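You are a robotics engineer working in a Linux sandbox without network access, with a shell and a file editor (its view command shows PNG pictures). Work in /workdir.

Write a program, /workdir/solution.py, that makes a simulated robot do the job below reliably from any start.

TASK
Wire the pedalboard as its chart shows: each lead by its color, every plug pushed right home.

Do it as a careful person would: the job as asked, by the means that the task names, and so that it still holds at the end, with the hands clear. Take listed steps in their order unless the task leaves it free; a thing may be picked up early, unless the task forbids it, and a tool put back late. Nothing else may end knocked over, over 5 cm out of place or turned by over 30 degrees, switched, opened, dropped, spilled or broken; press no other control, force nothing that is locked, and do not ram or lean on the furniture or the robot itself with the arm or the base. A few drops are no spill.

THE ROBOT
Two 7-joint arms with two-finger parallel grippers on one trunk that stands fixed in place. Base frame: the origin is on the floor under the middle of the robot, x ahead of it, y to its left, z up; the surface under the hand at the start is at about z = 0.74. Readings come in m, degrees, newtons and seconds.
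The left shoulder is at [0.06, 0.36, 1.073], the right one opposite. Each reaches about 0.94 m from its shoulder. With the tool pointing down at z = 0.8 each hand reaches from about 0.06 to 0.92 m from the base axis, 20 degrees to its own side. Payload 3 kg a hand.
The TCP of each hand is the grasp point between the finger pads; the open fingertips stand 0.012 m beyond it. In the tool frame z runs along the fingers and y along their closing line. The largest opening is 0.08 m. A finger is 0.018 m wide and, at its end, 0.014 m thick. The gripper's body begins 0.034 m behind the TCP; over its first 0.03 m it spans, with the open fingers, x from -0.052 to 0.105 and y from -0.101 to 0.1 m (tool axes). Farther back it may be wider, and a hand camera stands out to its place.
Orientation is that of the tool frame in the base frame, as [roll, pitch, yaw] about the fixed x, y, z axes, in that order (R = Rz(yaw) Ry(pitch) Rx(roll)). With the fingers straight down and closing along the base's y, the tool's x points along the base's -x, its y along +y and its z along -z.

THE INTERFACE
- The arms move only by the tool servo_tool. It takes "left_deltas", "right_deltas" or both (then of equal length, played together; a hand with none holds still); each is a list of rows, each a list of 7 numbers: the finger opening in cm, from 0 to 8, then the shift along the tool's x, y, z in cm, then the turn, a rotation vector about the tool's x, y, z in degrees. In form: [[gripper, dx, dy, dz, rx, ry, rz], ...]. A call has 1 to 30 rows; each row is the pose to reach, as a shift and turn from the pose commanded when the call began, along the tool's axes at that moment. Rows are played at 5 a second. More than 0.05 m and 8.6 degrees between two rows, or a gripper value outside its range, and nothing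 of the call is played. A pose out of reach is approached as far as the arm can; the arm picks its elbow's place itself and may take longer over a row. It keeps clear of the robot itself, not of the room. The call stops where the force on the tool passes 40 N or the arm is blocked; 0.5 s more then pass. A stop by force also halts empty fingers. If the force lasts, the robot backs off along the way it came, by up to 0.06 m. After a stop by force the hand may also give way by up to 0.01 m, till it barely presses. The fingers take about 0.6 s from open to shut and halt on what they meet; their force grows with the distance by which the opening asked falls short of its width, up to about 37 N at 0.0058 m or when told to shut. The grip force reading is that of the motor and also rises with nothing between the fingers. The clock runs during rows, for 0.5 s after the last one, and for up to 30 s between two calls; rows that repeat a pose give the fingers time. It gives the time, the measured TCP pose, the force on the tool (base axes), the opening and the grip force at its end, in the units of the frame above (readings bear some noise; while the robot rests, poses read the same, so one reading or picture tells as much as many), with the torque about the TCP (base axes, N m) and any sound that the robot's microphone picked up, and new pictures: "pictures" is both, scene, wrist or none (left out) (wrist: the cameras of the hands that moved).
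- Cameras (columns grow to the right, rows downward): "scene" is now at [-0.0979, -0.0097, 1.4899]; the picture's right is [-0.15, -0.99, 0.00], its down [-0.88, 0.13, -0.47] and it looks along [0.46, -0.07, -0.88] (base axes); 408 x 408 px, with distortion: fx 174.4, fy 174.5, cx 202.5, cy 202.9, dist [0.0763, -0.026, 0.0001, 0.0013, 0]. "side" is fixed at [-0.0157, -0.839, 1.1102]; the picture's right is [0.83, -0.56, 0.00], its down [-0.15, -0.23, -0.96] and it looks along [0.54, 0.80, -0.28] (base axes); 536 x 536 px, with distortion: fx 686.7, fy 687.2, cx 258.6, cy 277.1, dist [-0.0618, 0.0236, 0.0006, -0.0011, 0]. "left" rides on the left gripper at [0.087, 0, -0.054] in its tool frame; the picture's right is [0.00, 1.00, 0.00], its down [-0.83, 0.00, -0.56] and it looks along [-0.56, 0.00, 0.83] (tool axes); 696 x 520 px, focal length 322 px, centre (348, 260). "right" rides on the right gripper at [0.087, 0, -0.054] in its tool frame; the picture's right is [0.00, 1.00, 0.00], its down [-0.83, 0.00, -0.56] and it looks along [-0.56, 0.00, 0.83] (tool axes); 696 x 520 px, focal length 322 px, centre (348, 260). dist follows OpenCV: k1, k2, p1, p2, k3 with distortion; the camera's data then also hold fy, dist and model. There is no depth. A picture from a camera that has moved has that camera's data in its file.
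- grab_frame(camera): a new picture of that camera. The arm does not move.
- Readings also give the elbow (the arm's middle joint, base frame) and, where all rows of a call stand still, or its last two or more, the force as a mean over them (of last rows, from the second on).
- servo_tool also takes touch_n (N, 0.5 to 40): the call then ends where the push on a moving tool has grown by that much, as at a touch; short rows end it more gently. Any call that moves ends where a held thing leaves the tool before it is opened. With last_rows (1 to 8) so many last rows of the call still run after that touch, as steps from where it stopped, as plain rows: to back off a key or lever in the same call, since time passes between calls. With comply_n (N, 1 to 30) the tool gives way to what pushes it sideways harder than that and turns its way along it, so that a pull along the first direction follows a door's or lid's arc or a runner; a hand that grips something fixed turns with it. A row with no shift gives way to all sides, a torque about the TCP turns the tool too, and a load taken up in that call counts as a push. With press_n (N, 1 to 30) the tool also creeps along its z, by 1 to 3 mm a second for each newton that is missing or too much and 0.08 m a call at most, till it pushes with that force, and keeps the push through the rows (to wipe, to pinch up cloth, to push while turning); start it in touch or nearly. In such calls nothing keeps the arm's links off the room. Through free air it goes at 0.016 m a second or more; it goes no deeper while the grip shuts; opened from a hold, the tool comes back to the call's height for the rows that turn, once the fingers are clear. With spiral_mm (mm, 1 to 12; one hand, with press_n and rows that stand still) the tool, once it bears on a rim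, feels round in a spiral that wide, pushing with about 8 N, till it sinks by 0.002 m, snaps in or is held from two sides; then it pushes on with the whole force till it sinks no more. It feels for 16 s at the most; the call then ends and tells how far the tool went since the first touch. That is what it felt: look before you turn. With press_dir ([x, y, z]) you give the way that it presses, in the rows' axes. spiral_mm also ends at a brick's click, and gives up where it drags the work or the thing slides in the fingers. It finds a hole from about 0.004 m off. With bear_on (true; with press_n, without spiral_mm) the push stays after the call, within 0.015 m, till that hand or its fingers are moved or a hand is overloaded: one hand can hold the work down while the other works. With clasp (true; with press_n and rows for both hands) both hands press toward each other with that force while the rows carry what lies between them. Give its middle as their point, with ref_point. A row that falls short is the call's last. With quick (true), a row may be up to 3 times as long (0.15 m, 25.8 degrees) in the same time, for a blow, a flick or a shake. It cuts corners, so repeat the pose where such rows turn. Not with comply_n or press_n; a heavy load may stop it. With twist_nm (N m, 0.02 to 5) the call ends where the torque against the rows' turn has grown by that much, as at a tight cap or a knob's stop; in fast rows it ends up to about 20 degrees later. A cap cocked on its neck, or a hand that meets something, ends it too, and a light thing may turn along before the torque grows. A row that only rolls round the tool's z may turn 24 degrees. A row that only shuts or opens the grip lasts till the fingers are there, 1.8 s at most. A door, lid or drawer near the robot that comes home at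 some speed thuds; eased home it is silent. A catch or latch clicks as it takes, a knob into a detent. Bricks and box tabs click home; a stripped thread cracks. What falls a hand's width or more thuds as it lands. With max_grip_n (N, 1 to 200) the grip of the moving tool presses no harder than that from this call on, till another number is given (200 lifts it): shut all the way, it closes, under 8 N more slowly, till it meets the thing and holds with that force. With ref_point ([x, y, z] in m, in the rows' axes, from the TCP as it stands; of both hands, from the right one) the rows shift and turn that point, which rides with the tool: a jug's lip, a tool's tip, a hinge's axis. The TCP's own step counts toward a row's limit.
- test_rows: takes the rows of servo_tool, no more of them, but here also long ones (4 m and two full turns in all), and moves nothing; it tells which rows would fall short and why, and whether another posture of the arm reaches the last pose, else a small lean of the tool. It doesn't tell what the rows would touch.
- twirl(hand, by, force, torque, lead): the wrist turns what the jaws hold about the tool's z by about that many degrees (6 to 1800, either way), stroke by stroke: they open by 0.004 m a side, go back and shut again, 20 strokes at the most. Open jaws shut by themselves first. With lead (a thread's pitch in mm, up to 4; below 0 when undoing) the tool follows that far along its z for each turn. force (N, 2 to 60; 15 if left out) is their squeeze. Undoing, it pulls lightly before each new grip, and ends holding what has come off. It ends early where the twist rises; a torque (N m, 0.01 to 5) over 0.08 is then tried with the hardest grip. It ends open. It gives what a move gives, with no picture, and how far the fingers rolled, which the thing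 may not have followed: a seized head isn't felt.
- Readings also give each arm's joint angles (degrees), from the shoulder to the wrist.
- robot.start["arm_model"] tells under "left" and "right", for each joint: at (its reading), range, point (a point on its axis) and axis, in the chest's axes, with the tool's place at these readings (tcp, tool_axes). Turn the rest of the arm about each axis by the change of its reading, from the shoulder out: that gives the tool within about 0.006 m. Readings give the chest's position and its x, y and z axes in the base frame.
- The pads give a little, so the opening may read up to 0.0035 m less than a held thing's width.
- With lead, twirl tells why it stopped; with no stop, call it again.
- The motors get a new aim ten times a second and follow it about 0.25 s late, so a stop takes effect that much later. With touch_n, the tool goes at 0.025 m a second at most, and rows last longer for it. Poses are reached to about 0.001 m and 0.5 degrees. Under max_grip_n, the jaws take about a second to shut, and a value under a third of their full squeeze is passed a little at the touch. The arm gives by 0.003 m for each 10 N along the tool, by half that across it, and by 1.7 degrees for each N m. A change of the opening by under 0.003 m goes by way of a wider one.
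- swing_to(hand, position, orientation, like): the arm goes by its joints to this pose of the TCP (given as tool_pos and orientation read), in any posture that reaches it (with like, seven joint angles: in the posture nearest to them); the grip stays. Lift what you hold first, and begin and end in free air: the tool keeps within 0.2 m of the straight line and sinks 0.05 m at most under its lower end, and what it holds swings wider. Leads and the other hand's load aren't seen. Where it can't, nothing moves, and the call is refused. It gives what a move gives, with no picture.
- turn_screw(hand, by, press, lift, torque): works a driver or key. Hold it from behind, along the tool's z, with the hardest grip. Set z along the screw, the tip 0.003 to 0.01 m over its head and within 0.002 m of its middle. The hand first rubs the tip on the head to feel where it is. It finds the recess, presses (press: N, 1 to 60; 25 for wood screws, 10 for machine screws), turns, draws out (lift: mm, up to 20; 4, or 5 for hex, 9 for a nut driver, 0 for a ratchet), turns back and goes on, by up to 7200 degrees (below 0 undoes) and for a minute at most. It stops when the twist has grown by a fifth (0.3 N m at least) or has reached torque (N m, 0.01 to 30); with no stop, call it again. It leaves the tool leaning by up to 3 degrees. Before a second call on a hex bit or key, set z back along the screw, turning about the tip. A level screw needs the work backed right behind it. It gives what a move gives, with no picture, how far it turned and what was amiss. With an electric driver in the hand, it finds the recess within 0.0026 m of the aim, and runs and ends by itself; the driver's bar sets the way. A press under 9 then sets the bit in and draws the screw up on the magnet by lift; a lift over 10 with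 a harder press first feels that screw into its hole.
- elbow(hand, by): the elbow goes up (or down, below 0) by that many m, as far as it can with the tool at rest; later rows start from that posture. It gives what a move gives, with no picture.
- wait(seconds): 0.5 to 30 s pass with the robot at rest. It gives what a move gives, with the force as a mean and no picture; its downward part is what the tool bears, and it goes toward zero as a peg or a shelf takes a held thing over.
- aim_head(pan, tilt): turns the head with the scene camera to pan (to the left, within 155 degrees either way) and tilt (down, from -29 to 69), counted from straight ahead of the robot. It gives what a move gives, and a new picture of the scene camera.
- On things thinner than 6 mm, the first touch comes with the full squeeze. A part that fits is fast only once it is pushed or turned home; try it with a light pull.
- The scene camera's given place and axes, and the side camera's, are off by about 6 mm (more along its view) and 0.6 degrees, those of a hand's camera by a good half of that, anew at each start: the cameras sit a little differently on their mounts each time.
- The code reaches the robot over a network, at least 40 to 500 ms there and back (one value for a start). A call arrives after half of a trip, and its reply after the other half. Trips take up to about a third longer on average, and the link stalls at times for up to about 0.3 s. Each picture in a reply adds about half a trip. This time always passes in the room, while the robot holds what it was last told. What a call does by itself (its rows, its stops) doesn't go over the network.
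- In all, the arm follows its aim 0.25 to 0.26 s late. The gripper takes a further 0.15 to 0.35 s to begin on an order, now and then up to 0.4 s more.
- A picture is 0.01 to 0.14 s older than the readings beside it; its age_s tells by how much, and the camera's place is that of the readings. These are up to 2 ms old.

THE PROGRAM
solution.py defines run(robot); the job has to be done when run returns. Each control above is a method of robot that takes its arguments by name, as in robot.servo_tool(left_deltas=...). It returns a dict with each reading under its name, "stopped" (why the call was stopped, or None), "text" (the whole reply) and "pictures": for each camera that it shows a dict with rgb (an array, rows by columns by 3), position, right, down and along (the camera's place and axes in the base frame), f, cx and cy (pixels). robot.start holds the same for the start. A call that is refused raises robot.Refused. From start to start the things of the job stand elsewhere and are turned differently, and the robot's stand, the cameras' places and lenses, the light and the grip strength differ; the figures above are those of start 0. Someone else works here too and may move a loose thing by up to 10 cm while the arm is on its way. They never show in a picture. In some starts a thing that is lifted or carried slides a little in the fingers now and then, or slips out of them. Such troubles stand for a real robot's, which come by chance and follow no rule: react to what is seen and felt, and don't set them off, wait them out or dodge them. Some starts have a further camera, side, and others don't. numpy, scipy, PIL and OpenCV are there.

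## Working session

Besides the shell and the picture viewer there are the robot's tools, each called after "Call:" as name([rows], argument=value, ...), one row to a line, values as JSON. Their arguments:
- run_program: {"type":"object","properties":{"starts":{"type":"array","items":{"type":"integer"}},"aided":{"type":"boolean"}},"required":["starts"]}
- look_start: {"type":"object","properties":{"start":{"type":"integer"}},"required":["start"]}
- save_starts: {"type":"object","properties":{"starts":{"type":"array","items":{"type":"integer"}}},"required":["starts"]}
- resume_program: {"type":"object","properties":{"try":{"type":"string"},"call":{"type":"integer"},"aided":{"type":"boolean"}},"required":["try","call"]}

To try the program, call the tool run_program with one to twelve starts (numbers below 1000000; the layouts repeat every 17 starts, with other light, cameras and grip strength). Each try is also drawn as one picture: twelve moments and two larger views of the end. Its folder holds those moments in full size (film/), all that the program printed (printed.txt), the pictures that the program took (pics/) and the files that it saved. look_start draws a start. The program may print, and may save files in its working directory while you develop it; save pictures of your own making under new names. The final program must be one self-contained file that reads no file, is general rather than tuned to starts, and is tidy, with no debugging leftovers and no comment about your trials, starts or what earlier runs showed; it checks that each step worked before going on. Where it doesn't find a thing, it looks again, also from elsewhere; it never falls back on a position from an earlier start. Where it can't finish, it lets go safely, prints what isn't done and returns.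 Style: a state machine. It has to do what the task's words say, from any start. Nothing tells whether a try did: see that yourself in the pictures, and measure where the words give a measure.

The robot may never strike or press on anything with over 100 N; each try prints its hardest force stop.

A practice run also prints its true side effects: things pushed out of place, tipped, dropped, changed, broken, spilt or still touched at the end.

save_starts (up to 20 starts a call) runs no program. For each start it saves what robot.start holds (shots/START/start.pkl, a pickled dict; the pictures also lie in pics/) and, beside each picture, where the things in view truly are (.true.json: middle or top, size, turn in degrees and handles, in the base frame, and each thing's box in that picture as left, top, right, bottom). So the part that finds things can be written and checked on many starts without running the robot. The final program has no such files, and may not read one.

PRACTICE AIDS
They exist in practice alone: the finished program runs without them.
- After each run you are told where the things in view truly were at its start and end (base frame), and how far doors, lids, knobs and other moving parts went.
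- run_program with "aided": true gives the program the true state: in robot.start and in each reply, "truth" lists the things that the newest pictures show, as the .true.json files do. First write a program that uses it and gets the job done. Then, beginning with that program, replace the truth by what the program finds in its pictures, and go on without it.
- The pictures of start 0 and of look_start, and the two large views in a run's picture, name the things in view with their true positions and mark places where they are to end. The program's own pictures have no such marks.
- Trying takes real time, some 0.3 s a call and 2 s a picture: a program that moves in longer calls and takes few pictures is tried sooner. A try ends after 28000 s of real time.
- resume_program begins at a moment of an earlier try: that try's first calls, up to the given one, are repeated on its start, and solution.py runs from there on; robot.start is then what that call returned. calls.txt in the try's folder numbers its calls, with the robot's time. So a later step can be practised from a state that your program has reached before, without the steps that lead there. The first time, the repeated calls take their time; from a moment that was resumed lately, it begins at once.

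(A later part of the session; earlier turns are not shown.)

```bash
cd /workdir; sort -k2 -n /tmp/memlog.txt | tail -1; python3 tools/brief.py 017_start32 | sed 's/ fit\[body/ f[/; s/skew/sk/g; s/tilt/t/g; s/open/o/g; s/behind/b/g; s/cost/c/g' | cut -c1-400
```

```text
23:48:00 2421 1.03 0.92 1.17 3/167 2156
##### 017_start32
 67: R purple 9 (d75 y-248 h6 yaw-99 p0 s0.96) [body sk-64 t14 o68 b-3 z15 c2.9] f[ sk-64 t14 o68 b-3 z15 c2.9] shut 9.8 h(3.6 11.2 -12.4).82 h(2.9 10.6 -12.4).93 P9/23*
 151: R purple 5 (d39 y44 h6 yaw61 p0 s1.00) [body sk43 t24 o44 b-0 z16 c2.3] f[ sk43 t24 o44 b-0 z16 c2.3] shut 9.7 h(1. 11.9 -23.5).82 h(0.2 11.1 -23.3).80 spiral 6.9 [-7.2 0.3 0.2] snap P8/20
 227: L green 10 (d65 y262 h6 yaw84 p0 s0.86) [body sk64 t4 o71 b-3 z14 c2.6] f[ sk64 t4 o71 b-3 z14 c2.6] shut 12.0 h(11.4 9.4 -4.).70 h(11.5 9.2 -2.8).77 P32/11*
 313: R green 11 INDIRECT (d124 y-9 h6 yaw77 p0 s0.97) [body sk0 t4 o27 b6 z17 c6.8] f[ sk0 t-11 o27 b2 z18 c7.5] down True [0. -0.7 0.8] [-0.4 -0.2 0.6] shut 12.9 h(2.5 5.3 -1.6).73 LAY_DOWN place [-140. -270.] -90.0 3.5 conveyed False 12.3 [3.1 1.5 -2.] PUT_BACK FAILED
 seats{5: 2.3} 365: R purple 5 (d14 y38 h46 yaw0 p0 s0.00) [seated sk0 t4 o16 b3 z50 c0.0] shut 9.9 P11/13 P11/21 P12/24
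 403: L red 6 (d105 y285 h6 yaw76 p0 s0.96) [body sk24 t4 o35 b1 z14 c1.0] f[ sk24 t4 o35 b1 z14 c1.0] shut 10.0 h(-0.3 8.7 -5.4).89 h(-0.7 8.5 -5.3).80 spiral 7.6 [-5.7 -0.6 -1.] snap P9/16
 508: L green 11 (d210 y-56 h6 yaw-249 p0 s0.95) [body sk-64 t4 o71 b-3 z17 c3.6] fit (d204 y-71 h38 yaw-245 p-18 s0.90) None FAILED
 538: R green 11 INDIRECT (d211 y-56 h6 yaw111 p0 s0.96) [cable sk0 t4 o18 b43 z14 c4.7] cable 0.84 [1.5 -1. 0.] down True [-0.2 -1.1 3.3] [1.5 0.8 1.5] shut 0.0 PUT_BACK FAILED
 580: L red 12 INDIRECT (d140 y-42 h6 yaw6 p0 s0.82) [cable sk-30 t4 o30 b59 z14 c6.1] cable 0.77 [0. 0. 0.] shut 2.1 LAY_DOWN place [-120. -270.] -30.0 2.6
 639: L red 12 (d120 y-268 h6 yaw-20 p0 s0.96) [body sk0 t4 o25 b2 z14 c0.0] f[ sk0 t-10 o25 b2 z15 c0.0] shut 10.0 h(1.1 5.4 -1.7).93 h(1. 5.2 -1.1).98 P10/18*
 714: R blue 4 INDIRECT (d150 y237 h6 yaw94 p0 s1.00) [cable sk0 t4 o18 b43 z14 c4.7] cable 0.86 [0. 0. 0.] shut 3.4 LAY_DOWN place [-140. 270.] 90.0 0.9
 769: L blue 4 (d140 y270 h6 yaw93 p0 s1.00) [body sk12 t4 o26 b2 z14 c1.0] f[ sk0 t2 o27 b2 z14 c0.0] shut 11.9 h(0.2 6.4 -2.6).80 h(1.3 8.1 -5.2).61 spiral 12.7 [-5.2 0.3 -1.9] P27/23
 seats{4: 4.5} 849: R blue 4 (d20 y87 h46 yaw0 p0 s0.00) [seated sk0 t4 o18 b3 z50 c0.0] shut 12.0 P31/12*
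 892: L blue 8 (d147 y-144 h6 yaw-57 p0 s1.00) [body sk0 t4 o27 b2 z17 c7.5] f[ sk0 t3 o27 b2 z17 c7.7] shut 12.2 h(5. 9.6 -8.4).91 h(4.5 9.2 -8.7).89 P30/20*
 seats{9: 1.8} 967: L white 7 (d173 y-237 h6 yaw-96 p0 s0.98) [body sk0 t4 o25 b2 z14 c0.0] f[ sk0 t4 o25 b2 z14 c0.0] shut 9.7 h(1.7 8.9 -3.7).86 h(1.1 8.5 -3.6).95 P10/13*
 1046: R white 3 (d157 y136 h6 yaw77 p0 s1.00) [body sk0 t4 o16 b-2 z14 c1.5] f[ sk0 t2 o19 b-2 z14 c1.4] shut 9.5 h(-1.7 8.4 -2.5).95 h(-2.1 7.8 -2.).91 P10/17*
 1120: R orange 1 (d175 y240 h6 yaw85 p0 s1.00) [body sk-34 t4 o44 b1 z14 c1.4] !! swing refused right it found no way there; nothing moved !! move failed in move swing None {'right': array([9.8, -30.7, 6.5, -8. , -0.5, -0.1])} {'right': array([47., 62., 44., 59., -47., 87., -25.])} FAILED
 1141: L orange 1 (d175 y240 h6 yaw85 p0 s1.00) [body sk64 t4 o71 b-3 z14 c2.6] f[ sk64 t4 o71 b-3 z14 c2.6] shut 12.6 h(4.1 6.7 -8.9).93 h(4.1 6.6 -8.7).98 P30/24*
 1217: R orange 2 INDIRECT (d245 y200 h6 yaw180 p0 s0.99) [body sk-43 t4 o47 b-0 z14 c1.7] f[ sk-12 t1 o32 b2 z13 c0.5] shut 12.4 h(0.4 6.4 -12.).82 LAY_DOWN place [-170. 90.] -90.0 1.9
 1284: L orange 2 (d181 y76 h6 yaw-113 p0 s1.00) [body sk0 t4 o27 b2 z14 c0.0] f[ sk0 t3 o27 b2 z14 c0.0] shut 12.1 h(1.1 6.8 -4.1).89 h(0.9 6.6 -3.9).93 P31/17*
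 1359: L green 11 INDIRECT (d140 y9 h6 yaw110 p0 s0.99) [body sk24 t4 o38 b5 z17 c13.7] f[ sk34 t-4 o44 b5 z17 c9.1] shut 12.5 lifted False 12.4 over 0.00 [4.3 -1.4 -1.7] PUT_BACK FAILED risen False over 0.00
 1418: R green 11 INDIRECT (d140 y9 h6 yaw100 p0 s0.88) [body sk43 t4 o51 b-4 z17 c10.0] f[ sk0 t-7 o27 b2 z17 c10.0] down True [-0.3 0.7 1.] [-1. 0.1 2.] shut 12.1 lifted False 12.1 over 0.00 [6.2 1.1 -3.8] PUT_BACK FAILED
 seats{5: 2.0} 1471: L green 11 INDIRECT (d137 y6 h6 yaw95 p0 s0.52) [body sk0 t4 o27 b6 z17 c12.8] FAILED
 seats{5: 1.8} 1493: R green 11 INDIRECT (d136 y7 h6 yaw95 p0 s0.50) [body sk34 t4 o44 b1 z17 c14.0] FAILED
 seats{5: 2.3, 3: 1.8} 1510: R purple 5 (d14 y38 h46 yaw0 p0 s0.00) [seated sk0 t4 o16 b3 z50 c0.0] shut 10.0 h(1.2 3.1 -7.3).86 P9/23*
 1563: L green 11 INDIRECT (d137 y9 h6 yaw97 p0 s0.45) [body sk51 t4 o49 b-5 z17 c16.1] f[ sk51 t-2 o55 b-5 z17 c17.3] shut 13.8 lifted False 10.5 over 0.72 [11. -12.3 -0.3] PUT_BACK FAILED risen False over 0.52
 seats{7: 1.8} 1623: L green 11 INDIRECT (d111 y15 h6 yaw68 p0 s0.96) [body sk-12 t4 o26 b-2 z17 c5.7] f[ sk0 t17 o18 b-2 z16 c9.6] down True [0.7 0.1 1.8] [-0.3 1.2 1.] shut 12.8 h(-2.5 6.2 -18.7).66 LAY_DOWN PUT_BACK FAILED
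 seats{7: 1.8} 1682: R green 11 INDIRECT (d111 y12 h6 yaw68 p0 s0.98) [body sk-12 t4 o26 b-2 z17 c5.6] f[ sk24 t2 o38 b-3 z17 c11.0] shut 12.6 h(-2.2 7.7 -22.1).41 LAY_DOWN place [-170. -270.] -90.0 3.5 conveyed False 12.5 [5.6 1.4 -3.6] PUT_BACK FAILED
 seats{3: 2.3, 5: 2.0} 1739: R white 3 (d14 y118 h46 yaw0 p0 s0.00) [seated sk0 t4 o16 b3 z50 c0.0] shut 9.8 P9/15 P10/23
 seats{5: 2.0} 1781: R green 11 INDIRECT (d116 y11 h6 yaw63 p0 s0.97) [body sk0 t4 o27 b2 z17 c6.4] f[ sk0 t-9 o18 b6 z17 c5.9] shut 12.0 h(4.8 4.5 1.7).77 LAY_DOWN place [-160. -270.] -90.0 3.5 conveyed False 12.0 [3.5 2.4 -2.5] PUT_BACK FAILED
 seats{3: 2.3, 5: 2.3} 1839: R white 3 (d14 y118 h46 yaw0 p0 s0.00) [seated sk0 t4 o16 b3 z50 c0.0] shut 9.7 h(1.9 3.9 -3.5).00 P10/18*
 seats{5: 2.3} 1895: R purple 5 (d14 y38 h46 yaw0 p0 s0.00) [seated sk0 t4 o16 b3 z50 c0.0] shut 9.7 P8/18 P9/24
 seats{7: 1.8} 1934: L green 11 INDIRECT (d114 y22 h6 yaw58 p0 s0.91) [body sk12 t4 o32 b6 z17 c15.9] f[ sk0 t-8 o18 b6 z18 c9.4] down True [0.7 0.6 1.8] [-0.5 0.8 1.9] shut 12.4 h(4.4 5.6 -1.8).89 LAY_DOWN PUT_BACK FAILED
 seats{7: 1.8} 1989: R green 11 INDIRECT (d115 y20 h6 yaw60 p0 s0.93) [body sk24 t4 o38 b5 z17 c16.2] f[ sk24 t-5 o38 b5 z18 c11.2] shut 12.7 lifted False 12.4 over 0.00 [3.1 -3.6 0.2] PUT_BACK !! move failed in move put_back stopped in row 1 (right hand): the force on the tool passed its limit at 99 N (the readings are from after the stop);  FAILED risen False over 0.00 risen False over 0.01 rise
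 end 2053
```

```bash
cd /workdir; wc -l src/*.py; ls runs | tail -30
```

```text
   226 src/a_head.py
   122 src/b_board.py
    42 src/c_chart.py
   209 src/d_plugs.py
   107 src/e_held.py
   136 src/f_table.py
   211 src/m_arms.py
   164 src/n_grasps.py
   103 src/o_ways.py
   181 src/p_plan.py
   476 src/q_job.py
    53 src/z_tail.py
  2030 total
015_start10
015_start11
015_start2
015_start3
015_start4
015_start5
015_start7
015_start8
016_start19
016_start20
016_start23
016_start24
016_start26
016_start27
016_start28
016_start29
016_start30
016_start31
016_start32
016_start33
017_start19
017_start20
017_start23
017_start24
017_start26
017_start27
017_start28
017_start31
017_start32
017_start33
```

```bash
cd /workdir; cat src/q_job.py
```

```text
# ---------------------------------------------------------------- the job

MOST_SURVEYS = 48
NOTHING_HELD = 0.0005
LINE_UP_GAP = 0.03
AIM_HIGH = 0.0007
INSIDE = 0.0032
MOST_PRESSES = 3

# Poses over the board: x, y (for the left hand), z, yaw and tilt.
CALIBRATION_VIEWS = ((-0.07, 0.12, 0.14, 0, 24), (-0.06, 0.10, 0.06, -40, 6), (-0.06, 0.06, 0.06, 40, 6),
                     (-0.04, 0.10, 0.06, 0, -14), (-0.06, 0.10, 0.045, 0, 4))
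CHART_VIEWS = ((-0.02, 0.0, 0.33, 0, 28), (0.02, 0.03, 0.27, 0, 38), (-0.02, 0.06, 0.22, 0, 44))
LOOKOUTS = ((-0.085, 0.18, 0.2, 0, -22), (-0.06, 0.14, 0.26, 0, -12), (-0.13, 0.25, 0.16, 0, -26))


class Job:
    """The state machine. Each state is a method that returns the next one, or None at the end."""

    def __init__(self, robot):
        self.arms = Arms(robot)
        self.board = None
        self.jack_z = {}
        self.wiring = {}
        self.plugged = {}
        self.unheard = set()
        self.seen_home = set()
        self.presses = collections.Counter()
        self.begun = None
        self.planner = None
        self.errand = None
        self.failures = []
        self.idle = 0
        self.visits = collections.Counter()

    def run(self):
        state = self.find_board
        while state:
            self.visits[state.__name__] += 1
            dev("== %s t=%.0f" % (state.__name__, self.arms.reading["time"]))  #DEV
            state = state()

    # ------------------------------------------------------------ getting about

    def over_board(self, hand, x, y, z, yaw, tilt):
        return Pose(self.board.to_base([x, y * SIDE[hand], z]), self.board.yaw + yaw * SIDE[hand], tilt)

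    def travel(self, hand, goal):
        """Rises straight up, if need be, and goes through free air to the goal."""
        aim = self.arms.aim[hand]
        if np.abs(aim.values - goal.values).max() < 0.004:
            return True
        if aim.position[2] < TRAVEL_Z - 0.005:
            self.arms.move(hand, aim.at_height(TRAVEL_Z), touch_n=10.0)
        return self.arms.swing(hand, goal)

    def park(self, hand):
        return self.travel(hand, Pose(np.array([0.40, 0.70 * SIDE[hand], 1.04]), 0.0))

    def look_with_both(self, goals):
        """Takes the hands to their goals, the one first that is farther on the other's side, and gives their views."""
        arms = self.arms
        for hand in sorted(HANDS, key=lambda hand: arms.aim[hand].position[1] * SIDE[hand]):
            self.travel(hand, goals[hand])
        arms.opening = {hand: 0.08 for hand in HANDS}
        arms.move_both({hand: [arms.aim[hand]] for hand in HANDS}, look=True)
        return [arms.view(hand) for hand in HANDS]

    def shades(self, view):
        return Shades(view, self.board, dict(self.plugged))

    # ------------------------------------------------------------ the board and its chart

    def find_board(self):
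        attempt = self.visits["find_board"] - 1
        if attempt >= 6:
            return self.finish
        x, z = ((0.45, 1.04), (0.38, 1.1), (0.52, 1.0))[attempt % 3]
        views = self.look_with_both({hand: Pose(np.array([x, 0.02 + 0.19 * SIDE[hand], z]), 0.0, 8.0) for hand in HANDS})
        for view in views if not self.wiring else ():
            set_white(view)
        rough = locate_pedals(views)
        if rough is None:
            return self.find_board
        self.board, score = max((match_row(view, rough) for view in views), key=lambda match: match[1])
        dev("   row %.1f" % score)  #DEV
        return self.survey if self.wiring else self.calibrate

    def calibrate(self):
        """Finds how each hand's camera sits on its mount, and the board's exact pose, from the empty jacks."""
        arms = self.arms
        for hand in HANDS:
            self.park(OTHER[hand])
            views = []
            for place in CALIBRATION_VIEWS:
                arms.move(hand, self.over_board(hand, *place), look=True)
                views.append(arms.view(hand))
            for reach in (0.012, 0.003):
                sightings = [(view, spot_jacks(view, self.board, reach)) for view in views]
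                if sum(len(found) for _, found in sightings) < 12:
                    return self.find_board
                self.board, miss = adjust(sightings, self.board, arms.cameras[hand])
            dev(hand, "%.2f" % miss, sum(len(found) for _, found in sightings), self.board.origin * 1000, self.board.yaw, arms.cameras[hand].error[:3] * 1000)  #DEV
            if miss > 0.8:
                return self.find_board
            self.jack_z[hand] = self.board.origin[2]
        return self.study_chart

    def study_chart(self):
        for hand, place in itertools.product(HANDS[::-1], CHART_VIEWS):
            self.park(OTHER[hand])
            self.travel(hand, self.over_board(hand, *place))
            self.arms.move(hand, look=True)
            self.wiring = read_chart(self.arms.view(hand)) or {}
            if self.wiring:
                return self.survey
        return self.finish

    def follow_board(self, views, reach):
        """Corrects the board's pose by the empty jacks in these views. False if none shows."""
        sightings = [(view, spot_jacks(view, self.board, reach, self.plugged)) for view in views]
        if not any(found for _, found in sightings):
            return False
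        board, miss = adjust(sightings, self.board)
        dev("   jacks", [[i for i, _ in found] for _, found in sightings], "%.2f" % miss, (board.origin - self.board.origin) * 1000, "%.2f" % (board.yaw - self.board.yaw))  #DEV
        if miss < 1.5:
            self.board = Board(*board.origin[:2], self.board.origin[2], board.yaw)
        return miss < 1.5

    # ------------------------------------------------------------ choosing the next errand

    def survey(self):
        """Looks the table over from both sides and checks what is plugged in."""
        if self.visits["survey"] > MOST_SURVEYS or self.idle > 2 * len(LOOKOUTS):
            return self.finish
        views = self.look_with_both({hand: self.over_board(hand, *LOOKOUTS[self.idle % len(LOOKOUTS)]) for hand in HANDS})
        if not self.follow_board(views, 0.008) and not self.idle:
            self.idle += len(LOOKOUTS)
            return self.find_board
        self.planner, self.errand = None, self.check_seats(views)
        self.planner = Planner(Table([self.shades(view) for view in views]), self.wiring, self.arms.chains, self.failures)
        self.errand = self.errand or self.planner.next_errand(self.begun)
        if self.errand:
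            self.idle, self.begun, self.seen_home = 0, self.errand.plug.colour, set()
            return self.approach
        self.idle += 1
        return self.finish if len(self.seen_home) == 2 * len(self.wiring) else self.survey

    def check_seats(self, views):
        """Notes which plugs are in their jacks. Gives an errand for one that stands out or was not heard to snap in."""
        outs = {jack: stands_out(views, self.board, jack) for jack in self.plugged}
        dev("   seats", {jack: None if out is None else round(1000 * out, 1) for jack, out in outs.items()})  #DEV
        for jack in {jack for view in views for jack, _ in spot_jacks(view, self.board, 0.0025)} & set(outs):
            if outs[jack] is None or outs[jack] > 0.006:
                dev("   !! jack", jack, "is empty")  #DEV
                del self.plugged[jack], outs[jack]
                self.seen_home.discard(jack)
        most_presses = MOST_PRESSES * (2 if len(self.plugged) == 2 * len(self.wiring) else 1)
        for jack, out in outs.items():
            shape = JACKS[jack][2]
            if out is not None and out <= shape.play:
                self.seen_home.add(jack)
            if (jack in self.unheard or (out or 0.0) > shape.play) and self.presses[jack] < most_presses:
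                self.presses[jack] += 1
                centre = self.board.to_base([SINKS_IN - shape.body / 2 - (out or 0.0), JACK_Y[jack], 0.0])
                plug = Plug(self.plugged[jack], centre, self.board.yaw)
                point = plug.along(-0.003)
                grasp = Grasp("seated", plug, point, grasp_pose(self.board, point, plug.yaw, TILTS[0]), 2 * shape.radius + 0.005, 0.003)
                return Errand(min(HANDS, key=lambda hand: self.arms.chains[hand].strain([grasp.pose])), grasp, jack, True)
        return None

    def failed(self):
        self.failures.append(self.errand)
        return self.withdraw

    # ------------------------------------------------------------ picking a plug up

    def approach(self):
        hand, grasp = self.errand.hand, self.errand.grasp
        dev("  >>", hand, grasp.plug.colour, self.errand.jack, self.errand.direct, plug_text(self.board, grasp.plug), grasp_text(grasp))  #DEV
        self.board = Board(*self.board.origin[:2], self.jack_z[hand], self.board.yaw)
        above = grasp.pose.at_height(TRAVEL_Z) if grasp.kind == "seated" else top_view(grasp)
        if not (self.park(OTHER[hand]) and self.travel(hand, above)):
            return self.failed
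        return {"body": self.measure_plug, "seated": self.take}.get(grasp.kind, self.measure_cable)

    def hover(self, pose, **options):
        aim = self.arms.aim[self.errand.hand]
        return self.arms.move(self.errand.hand, pose.at_height(max(aim.position[2], HOVER_Z)), pose.at_height(HOVER_Z), **options)

    def measure_plug(self):
        """Finds the plug's pose from two close views, and the grasp that suits it."""
        arms, errand, planner = self.arms, self.errand, self.planner
        hand, plug = errand.hand, errand.plug
        arms.move(hand, look=True)
        top = self.shades(arms.view(hand))
        seen = {colour: top.plugs(colour) if known else [] for colour, known in planner.table.plugs.items()}
        near = [found for found in seen[plug.colour] if found.same_as(plug)]
        if not near:
            return self.failed
        found = max(near, key=lambda found: found.score)
        if not self.hover(errand.grasp.pose.shifted(found.centre - plug.centre), look=True):
            return self.failed
        close = self.shades(arms.view(hand))
        plug = triangulate(replace(found, yaw=plug.yaw + wrap(found.yaw - plug.yaw)), [top, close])
        table = Table([top, close])
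        table.plugs = {colour: merge_plugs([found for found in seen[colour] if found.score > 0.7] + known)
                       for colour, known in planner.table.plugs.items()}
        options = [grasp for grasp in planner.ranked(Grasps(plug, table).of_body())
                   if grasp.cost < errand.grasp.cost + 2.5 + 2.0 * planner.setbacks(plug.colour)
                   and abs(grasp.pose.yaw - errand.grasp.pose.yaw) < 45]
        grasp = next((grasp for grasp in options if arms.chains[hand].strain([grasp.pose]) < 1.1), None)
        dev("   fit", plug_text(self.board, plug), grasp and grasp_text(grasp))  #DEV
        if plug.score < 0.5 or not grasp:
            return self.failed
        errand.grasp = grasp
        return self.take

    def measure_cable(self):
        """Checks from above that the cable still lies where it is to be taken."""
        errand, grasp = self.errand, self.errand.grasp
        self.arms.move(errand.hand, look=True)
        table = Table([self.shades(self.arms.view(errand.hand))])
        shifts = grid(*[np.arange(-0.006, 0.0061, 0.0005)] * 2, [0.0]).reshape(-1, 3)
        shares = table.at(cv2.GaussianBlur(table.lying[grasp.plug.colour], (0, 0), 1.5), grasp.point + shifts)
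        best = (shares - 40 * np.linalg.norm(shifts, axis=1)).argmax()
        dev("   cable %.2f" % shares[best], shifts[best] * 1000)  #DEV
        if shares[best] < 0.3:
            return self.failed
        if grasp.kind == "cable":
            errand.grasp = replace(grasp, pose=grasp.pose.shifted(shifts[best]))
        return self.take

    def take(self):
        """Lowers the fingers round the lead and shuts them."""
        arms, errand = self.arms, self.errand
        hand, grasp, plug = errand.hand, errand.grasp, errand.plug
        arms.opening[hand] = grasp.opening
        if not (self.hover(grasp.pose) and arms.settle(hand, grasp.pose.shifted(0.022 * UP), 0.0007, step=0.01, touch_n=6.0)):
            return self.failed
        arms.move(hand, arms.aim[hand].shifted(-0.022 * UP), step=0.003, rest=1, touch_n=4.0)
        dev("   down", bool(arms.reading["stopped"]), (arms.frame(hand)[0] - grasp.pose.position) * 1000, arms.force(hand))  #DEV
        too_high = arms.pose(hand).position[2] - grasp.pose.position[2]
        if too_high > 0.0065:
            return self.failed
        if grasp.kind == "rake":
            return self.rake
        arms.move(hand, arms.aim[hand].shifted(max(0.0, -too_high) * UP), opening=0.0, rest=4)
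        errand.origin = arms.pose(hand)
        depth = (grasp.point - errand.origin.position) @ errand.origin.axes[:, 2]
        errand.hold = np.array([grasp.behind + 0.005 * (grasp.skew / 60) ** 2, 0.0, depth, plug.pitch - errand.origin.tilt])
        dev("   shut %.1f" % (1000 * arms.width(hand)), errand.hold * [1000, 1000, 1000, 1], arms.force(hand))  #DEV
        if grasp.kind == "seated":
            if not self.holds_body():
                return self.release
            return self.unplug if self.presses[errand.jack] % MOST_PRESSES == 2 else self.push_home
        if grasp.kind == "body" and NOTHING_HELD < arms.width(hand) < 0.0075:
            errand.hold[0] = plug.shape.body / 2 + plug.shape.cone
        elif not (self.holds_body() if grasp.kind == "body" else NOTHING_HELD < arms.width(hand) < 0.005):
            return self.put_back
        return self.lift if self.holds_body() else self.check_cable

    def check_cable(self):
        """Raises a pinched cable a little, to see that it is the right one."""
        arms, hand = self.arms, self.errand.hand
        raised = arms.move(hand, arms.aim[hand].shifted(0.02 * UP), step=0.005, touch_n=4.0, look=True)
        return self.lift if raised and pinched_colour(arms.view(hand)) == self.errand.plug.colour else self.put_back

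    def holds_body(self):
        return abs(self.arms.width(self.errand.hand) - (2 * self.errand.plug.shape.radius - 0.0011)) < 0.0015

    def rake(self):
        """Draws a lead that lies too near the board away from it."""
        arms, hand = self.arms, self.errand.hand
        arms.move(hand, arms.aim[hand].shifted(-0.07 * self.board.axes[:, 0]), step=0.01, touch_n=8.0)
        arms.move(hand, arms.aim[hand].shifted(0.012 * self.board.axes[:, 0] + 0.004 * UP), step=0.01, touch_n=8.0)
        return self.failed if arms.reading["stopped"] else self.withdraw

    def held_plug(self, pose):
        """Where the plug in the fingers is when the tool has this pose."""
        centre, axis = (pose.axes @ vector for vector in hold_frame(self.errand.hold))
        return replace(self.errand.plug, centre=pose.position + centre, yaw=bearing(axis), pitch=np.degrees(np.arcsin(axis[2])))

    def lift(self):
        """Draws the pin out from under the board, if it is there, lifts the plug and looks at how it is held."""
        arms, errand = self.arms, self.errand
        hand = errand.hand
        x, y, _ = self.board.to_board(self.held_plug(arms.aim[hand]).tip)
        overhang = 0.052 if any(abs(y - JACK_Y[jack]) < 0.016 for jack in self.plugged) else 0.016
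        if self.holds_body() and x > -overhang:
            arms.move(hand, arms.aim[hand].shifted(0.001 * UP - (x + overhang) * self.board.axes[:, 0]), step=0.005, touch_n=6.0)
            errand.origin = arms.pose(hand)
        first = self.planner.other_jack(errand.plug.colour, errand.jack)
        slack = 0.015 * (first in self.plugged and not self.holds_body()) * unit(self.board.jack(first) - arms.aim[hand].position)
        lifted = arms.move(hand, arms.aim[hand].shifted(slack).at_height(CARRY_Z), step=0.01, touch_n=6.0, look=True)
        view = arms.view(hand)
        dev("   lifted", lifted, "%.1f over %.2f" % (1000 * arms.width(hand), over_pads(view, errand.plug.colour)), arms.force(hand))  #DEV
        if arms.width(hand) < NOTHING_HELD:
            return self.failed
        if not lifted or over_pads(view, errand.plug.colour) > 0.25:
            return self.put_back
        if not self.holds_body():
            return self.lay_down
        measured = self.note_hold(view, 0.8)
        return self.carry if errand.direct and (not measured or self.fit_to_insert()) else self.lay_down

    def note_hold(self, view, least_agreement):
        """Measures how the plug sits in the fingers. False if the picture leaves it in doubt."""
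        hold, agreed = measure_hold(view, self.errand.plug.colour, self.errand.hold)
        dev("   hold", hold * [1000, 1000, 1000, 1], "%.2f" % agreed)  #DEV
        if agreed >= least_agreement:
            self.errand.hold = hold
        return agreed >= least_agreement

    def fit_to_insert(self):
        """True if the plug can be pushed home as it is held."""
        errand, shape = self.errand, self.errand.plug.shape
        room = clearance(self.board, set(self.plugged) - {errand.jack}, self.before_jack(-shape.pin), self.arms.width(errand.hand))
        return length_on_pads(shape, errand.hold) > 0.007 and -30.0 < errand.hold[3] < 8.0 and room > 0.0008

    # ------------------------------------------------------------ putting it down again

    def convey(self, goal, to_jack=False):
        """Carries the plug to above the goal. False if it snags or slips out."""
        arms, hand = self.arms, self.errand.hand
        start = arms.aim[hand].at_height(CARRY_Z)
        way = self.planner.way(self.errand, start, goal.at_height(CARRY_Z), to_jack)
        arrived = arms.move(hand, start, *way, step=0.02, swing=7.0, touch_n=8.0)
        dev("   conveyed", arrived, "%.1f" % (1000 * arms.width(hand)), arms.force(hand))  #DEV
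        return arrived and arms.width(hand) > NOTHING_HELD

    def lay_down(self):
        """Lays the plug on a spot from which it is easier to take."""
        place = self.planner.resting_place(self.errand, self.arms.aim[self.errand.hand])
        if place is None or not self.convey(place):
            return self.put_back
        self.set_down(place)
        return self.withdraw

    def put_back(self):
        arms, errand = self.arms, self.errand
        if arms.width(errand.hand) > NOTHING_HELD and arms.aim[errand.hand].position[2] > errand.origin.position[2] + 0.003:
            arms.move(errand.hand, errand.origin.at_height(arms.aim[errand.hand].position[2]), step=0.02, swing=7.0, touch_n=8.0)
            self.set_down(arms.aim[errand.hand].at_height(errand.origin.position[2]))
        else:
            arms.move(errand.hand, opening=errand.grasp.opening, rest=3)
        return self.failed

    def set_down(self, place):
        arms, hand = self.arms, self.errand.hand
        arms.move(hand, place.shifted(0.001 * UP), step=0.005, touch_n=3.0)
        arms.move(hand, opening=arms.width(hand) + 0.012, rest=3)

    def withdraw(self):
        """Raises the empty hand, and sheds any cable that hangs on a finger."""
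        arms, hand = self.arms, self.errand.hand
        for twist, aside in ((0.0, 0.0), (50.0, 0.0), (-50.0, 0.04), (-50.0, -0.08), (50.0, 0.04), (0.0, 0.0)):
            if arms.aim[hand].position[2] > TRAVEL_Z - 0.005 and arms.width(hand) > 0.07:
                break
            risen = arms.move(hand, arms.aim[hand].at_height(TRAVEL_Z), step=0.01, touch_n=4.0, look=True)
            over = over_pads(arms.view(hand))
            dev("   risen", risen, "over %.2f" % over)  #DEV
            if risen and over < (0.25 if arms.width(hand) < 0.04 else 0.55):
                break
            slack = arms.aim[hand].shifted(-0.035 * UP if risen else -0.012 * UP)
            high = clearance(self.board, self.plugged, slack, 0.08) > 0.003
            arms.move(hand, slack, opening=0.08 if high else arms.opening[hand] + 0.003, step=0.01, touch_n=4.0, rest=3)
            shed = replace(slack, yaw=slack.yaw + twist).shifted(aside * slack.axes[:, 1])
            if arms.chains[hand].strain([shed]) < 1.0 and clearance(self.board, self.plugged, shed, arms.opening[hand]) > 0.003:
                arms.move(hand, shed, step=0.01, touch_n=4.0)
        return self.survey

    # ------------------------------------------------------------ plugging it in

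    def before_jack(self, gap):
        """The tool's pose that has the pin in line with its jack, its tip this far before the pedal."""
        target = self.board.to_base([-gap, JACK_Y[self.errand.jack], AIM_HIGH])
        pose = Pose(target, self.board.yaw, -self.errand.hold[3])
        return pose.shifted(target - self.held_plug(pose).tip)

    def depth(self):
        return self.board.to_board(self.held_plug(self.arms.pose(self.errand.hand)).tip)[0]

    def carry(self):
        return self.line_up if self.convey(self.before_jack(LINE_UP_GAP), True) else self.put_back

    def line_up(self):
        """Brings the pin before its jack and measures both once more."""
        arms, hand = self.arms, self.errand.hand
        arrived = arms.move(hand, self.before_jack(LINE_UP_GAP), step=0.01, touch_n=8.0, look=True)
        view = arms.view(hand)
        if arms.width(hand) < NOTHING_HELD:
            return self.failed
        self.follow_board([view], 0.004)
        fit = arrived and self.errand.misses < 3 and self.holds_body() and self.note_hold(view, 0.5) and self.fit_to_insert()
        return self.enter if fit else self.give_up_jack

    def give_up_jack(self):
        arms, errand = self.arms, self.errand
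        self.failures.append(errand)
        arms.move(errand.hand, arms.aim[errand.hand].at_height(CARRY_Z), step=0.01, touch_n=8.0)
        return self.lay_down

    def push(self, depth, force, step):
        arms, hand = self.arms, self.errand.hand
        arms.move(hand, arms.aim[hand].shifted((depth - self.depth()) * self.board.axes[:, 0]), step=step, rest=2, touch_n=force)
        dev("   push", force, (self.board.to_board(self.held_plug(arms.pose(hand)).tip) - [0, JACK_Y[self.errand.jack], 0]) * 1000, arms.force(hand) @ self.board.axes, arms.heard, bool(arms.reading["stopped"]))  #DEV

    def enter(self):
        """Puts the pin into the jack, feeling round for it if it meets the rim."""
        arms, errand = self.arms, self.errand
        hand, normal = errand.hand, self.board.axes[:, 0]
        if arms.settle(hand, self.before_jack(0.005), 0.0003, step=0.01, touch_n=6.0):
            self.push(max(0.006, errand.plug.shape.pin - 0.011), 8.0, 0.002)
            if arms.reading["stopped"] and self.depth() < 0.008 or self.depth() < INSIDE:
                arms.move(hand, rest=3, press_n=8.0, spiral_mm=5, press_dir=(arms.aim[hand].axes.T @ normal).tolist())
                arms.aim[hand] = arms.pose(hand)
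                dev("   spiral %.1f" % (1000 * self.depth()), arms.force(hand) @ self.board.axes, arms.heard)  #DEV
            if self.depth() > INSIDE:
                return self.push_home
        errand.misses += 1
        arms.move(hand, arms.aim[hand].shifted(-(self.depth() + 0.012) * normal), step=0.005)
        return self.line_up

    def push_home(self):
        """Pushes till the plug snaps in or goes no farther, gently first."""
        arms, errand = self.arms, self.errand
        home, snapped = errand.plug.shape.pin + SINKS_IN, "snap" in arms.heard
        for beyond in (0.0045, 0.001, 0.001, 0.001):
            self.push(max(home, self.depth() + 0.002) + beyond, 30.0, 0.0015)
            snapped = snapped or "snap" in arms.heard
            if snapped or np.linalg.norm(arms.force(errand.hand)) > 24.0 or self.depth() > home + 0.0015:
                break
        self.plugged[errand.jack] = errand.plug.colour
        self.unheard.discard(errand.jack)
        if errand.grasp.kind != "seated" and not snapped:
            self.unheard.add(errand.jack)
        arms.relax(errand.hand)
        return self.release

    def unplug(self):
        """Draws out a plug that won't go home, so that whatever is caught behind it can fall away."""
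        arms, errand = self.arms, self.errand
        hand, normal = errand.hand, self.board.axes[:, 0]
        arms.move(hand, arms.aim[hand].shifted(-(self.depth() + LINE_UP_GAP) * normal), step=0.004, touch_n=22.0)
        if self.depth() > 0.0 or not self.holds_body():
            arms.relax(hand)
            return self.release
        del self.plugged[errand.jack]
        errand.origin = arms.aim[hand].shifted(-0.03 * normal - (JACK_HEIGHT - errand.plug.shape.radius) * UP)
        return self.line_up

    def release(self):
        self.arms.move(self.errand.hand, opening=2 * self.errand.plug.shape.radius + 0.004, rest=3)
        return self.withdraw

    # ------------------------------------------------------------ the end

    def finish(self):
        for hand in HANDS:
            self.park(hand)
        if not self.wiring:
            print("Not done: nothing is wired, since the board or its chart could not be made out.")
        elif len(self.seen_home) == 2 * len(self.wiring):
            print("The pedalboard is wired as its chart shows.")
        for colour, jacks in self.wiring.items():
            for jack in sorted(set(jacks) - self.seen_home):
                fault = "was not seen to be right home in" if jack in self.plugged else "is not in"
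                print("Not done: the %s lead's plug %s the jack %s." % (colour, fault, JACKS[jack][0]))
        return None


def run(robot):
    Job(robot).run()
```

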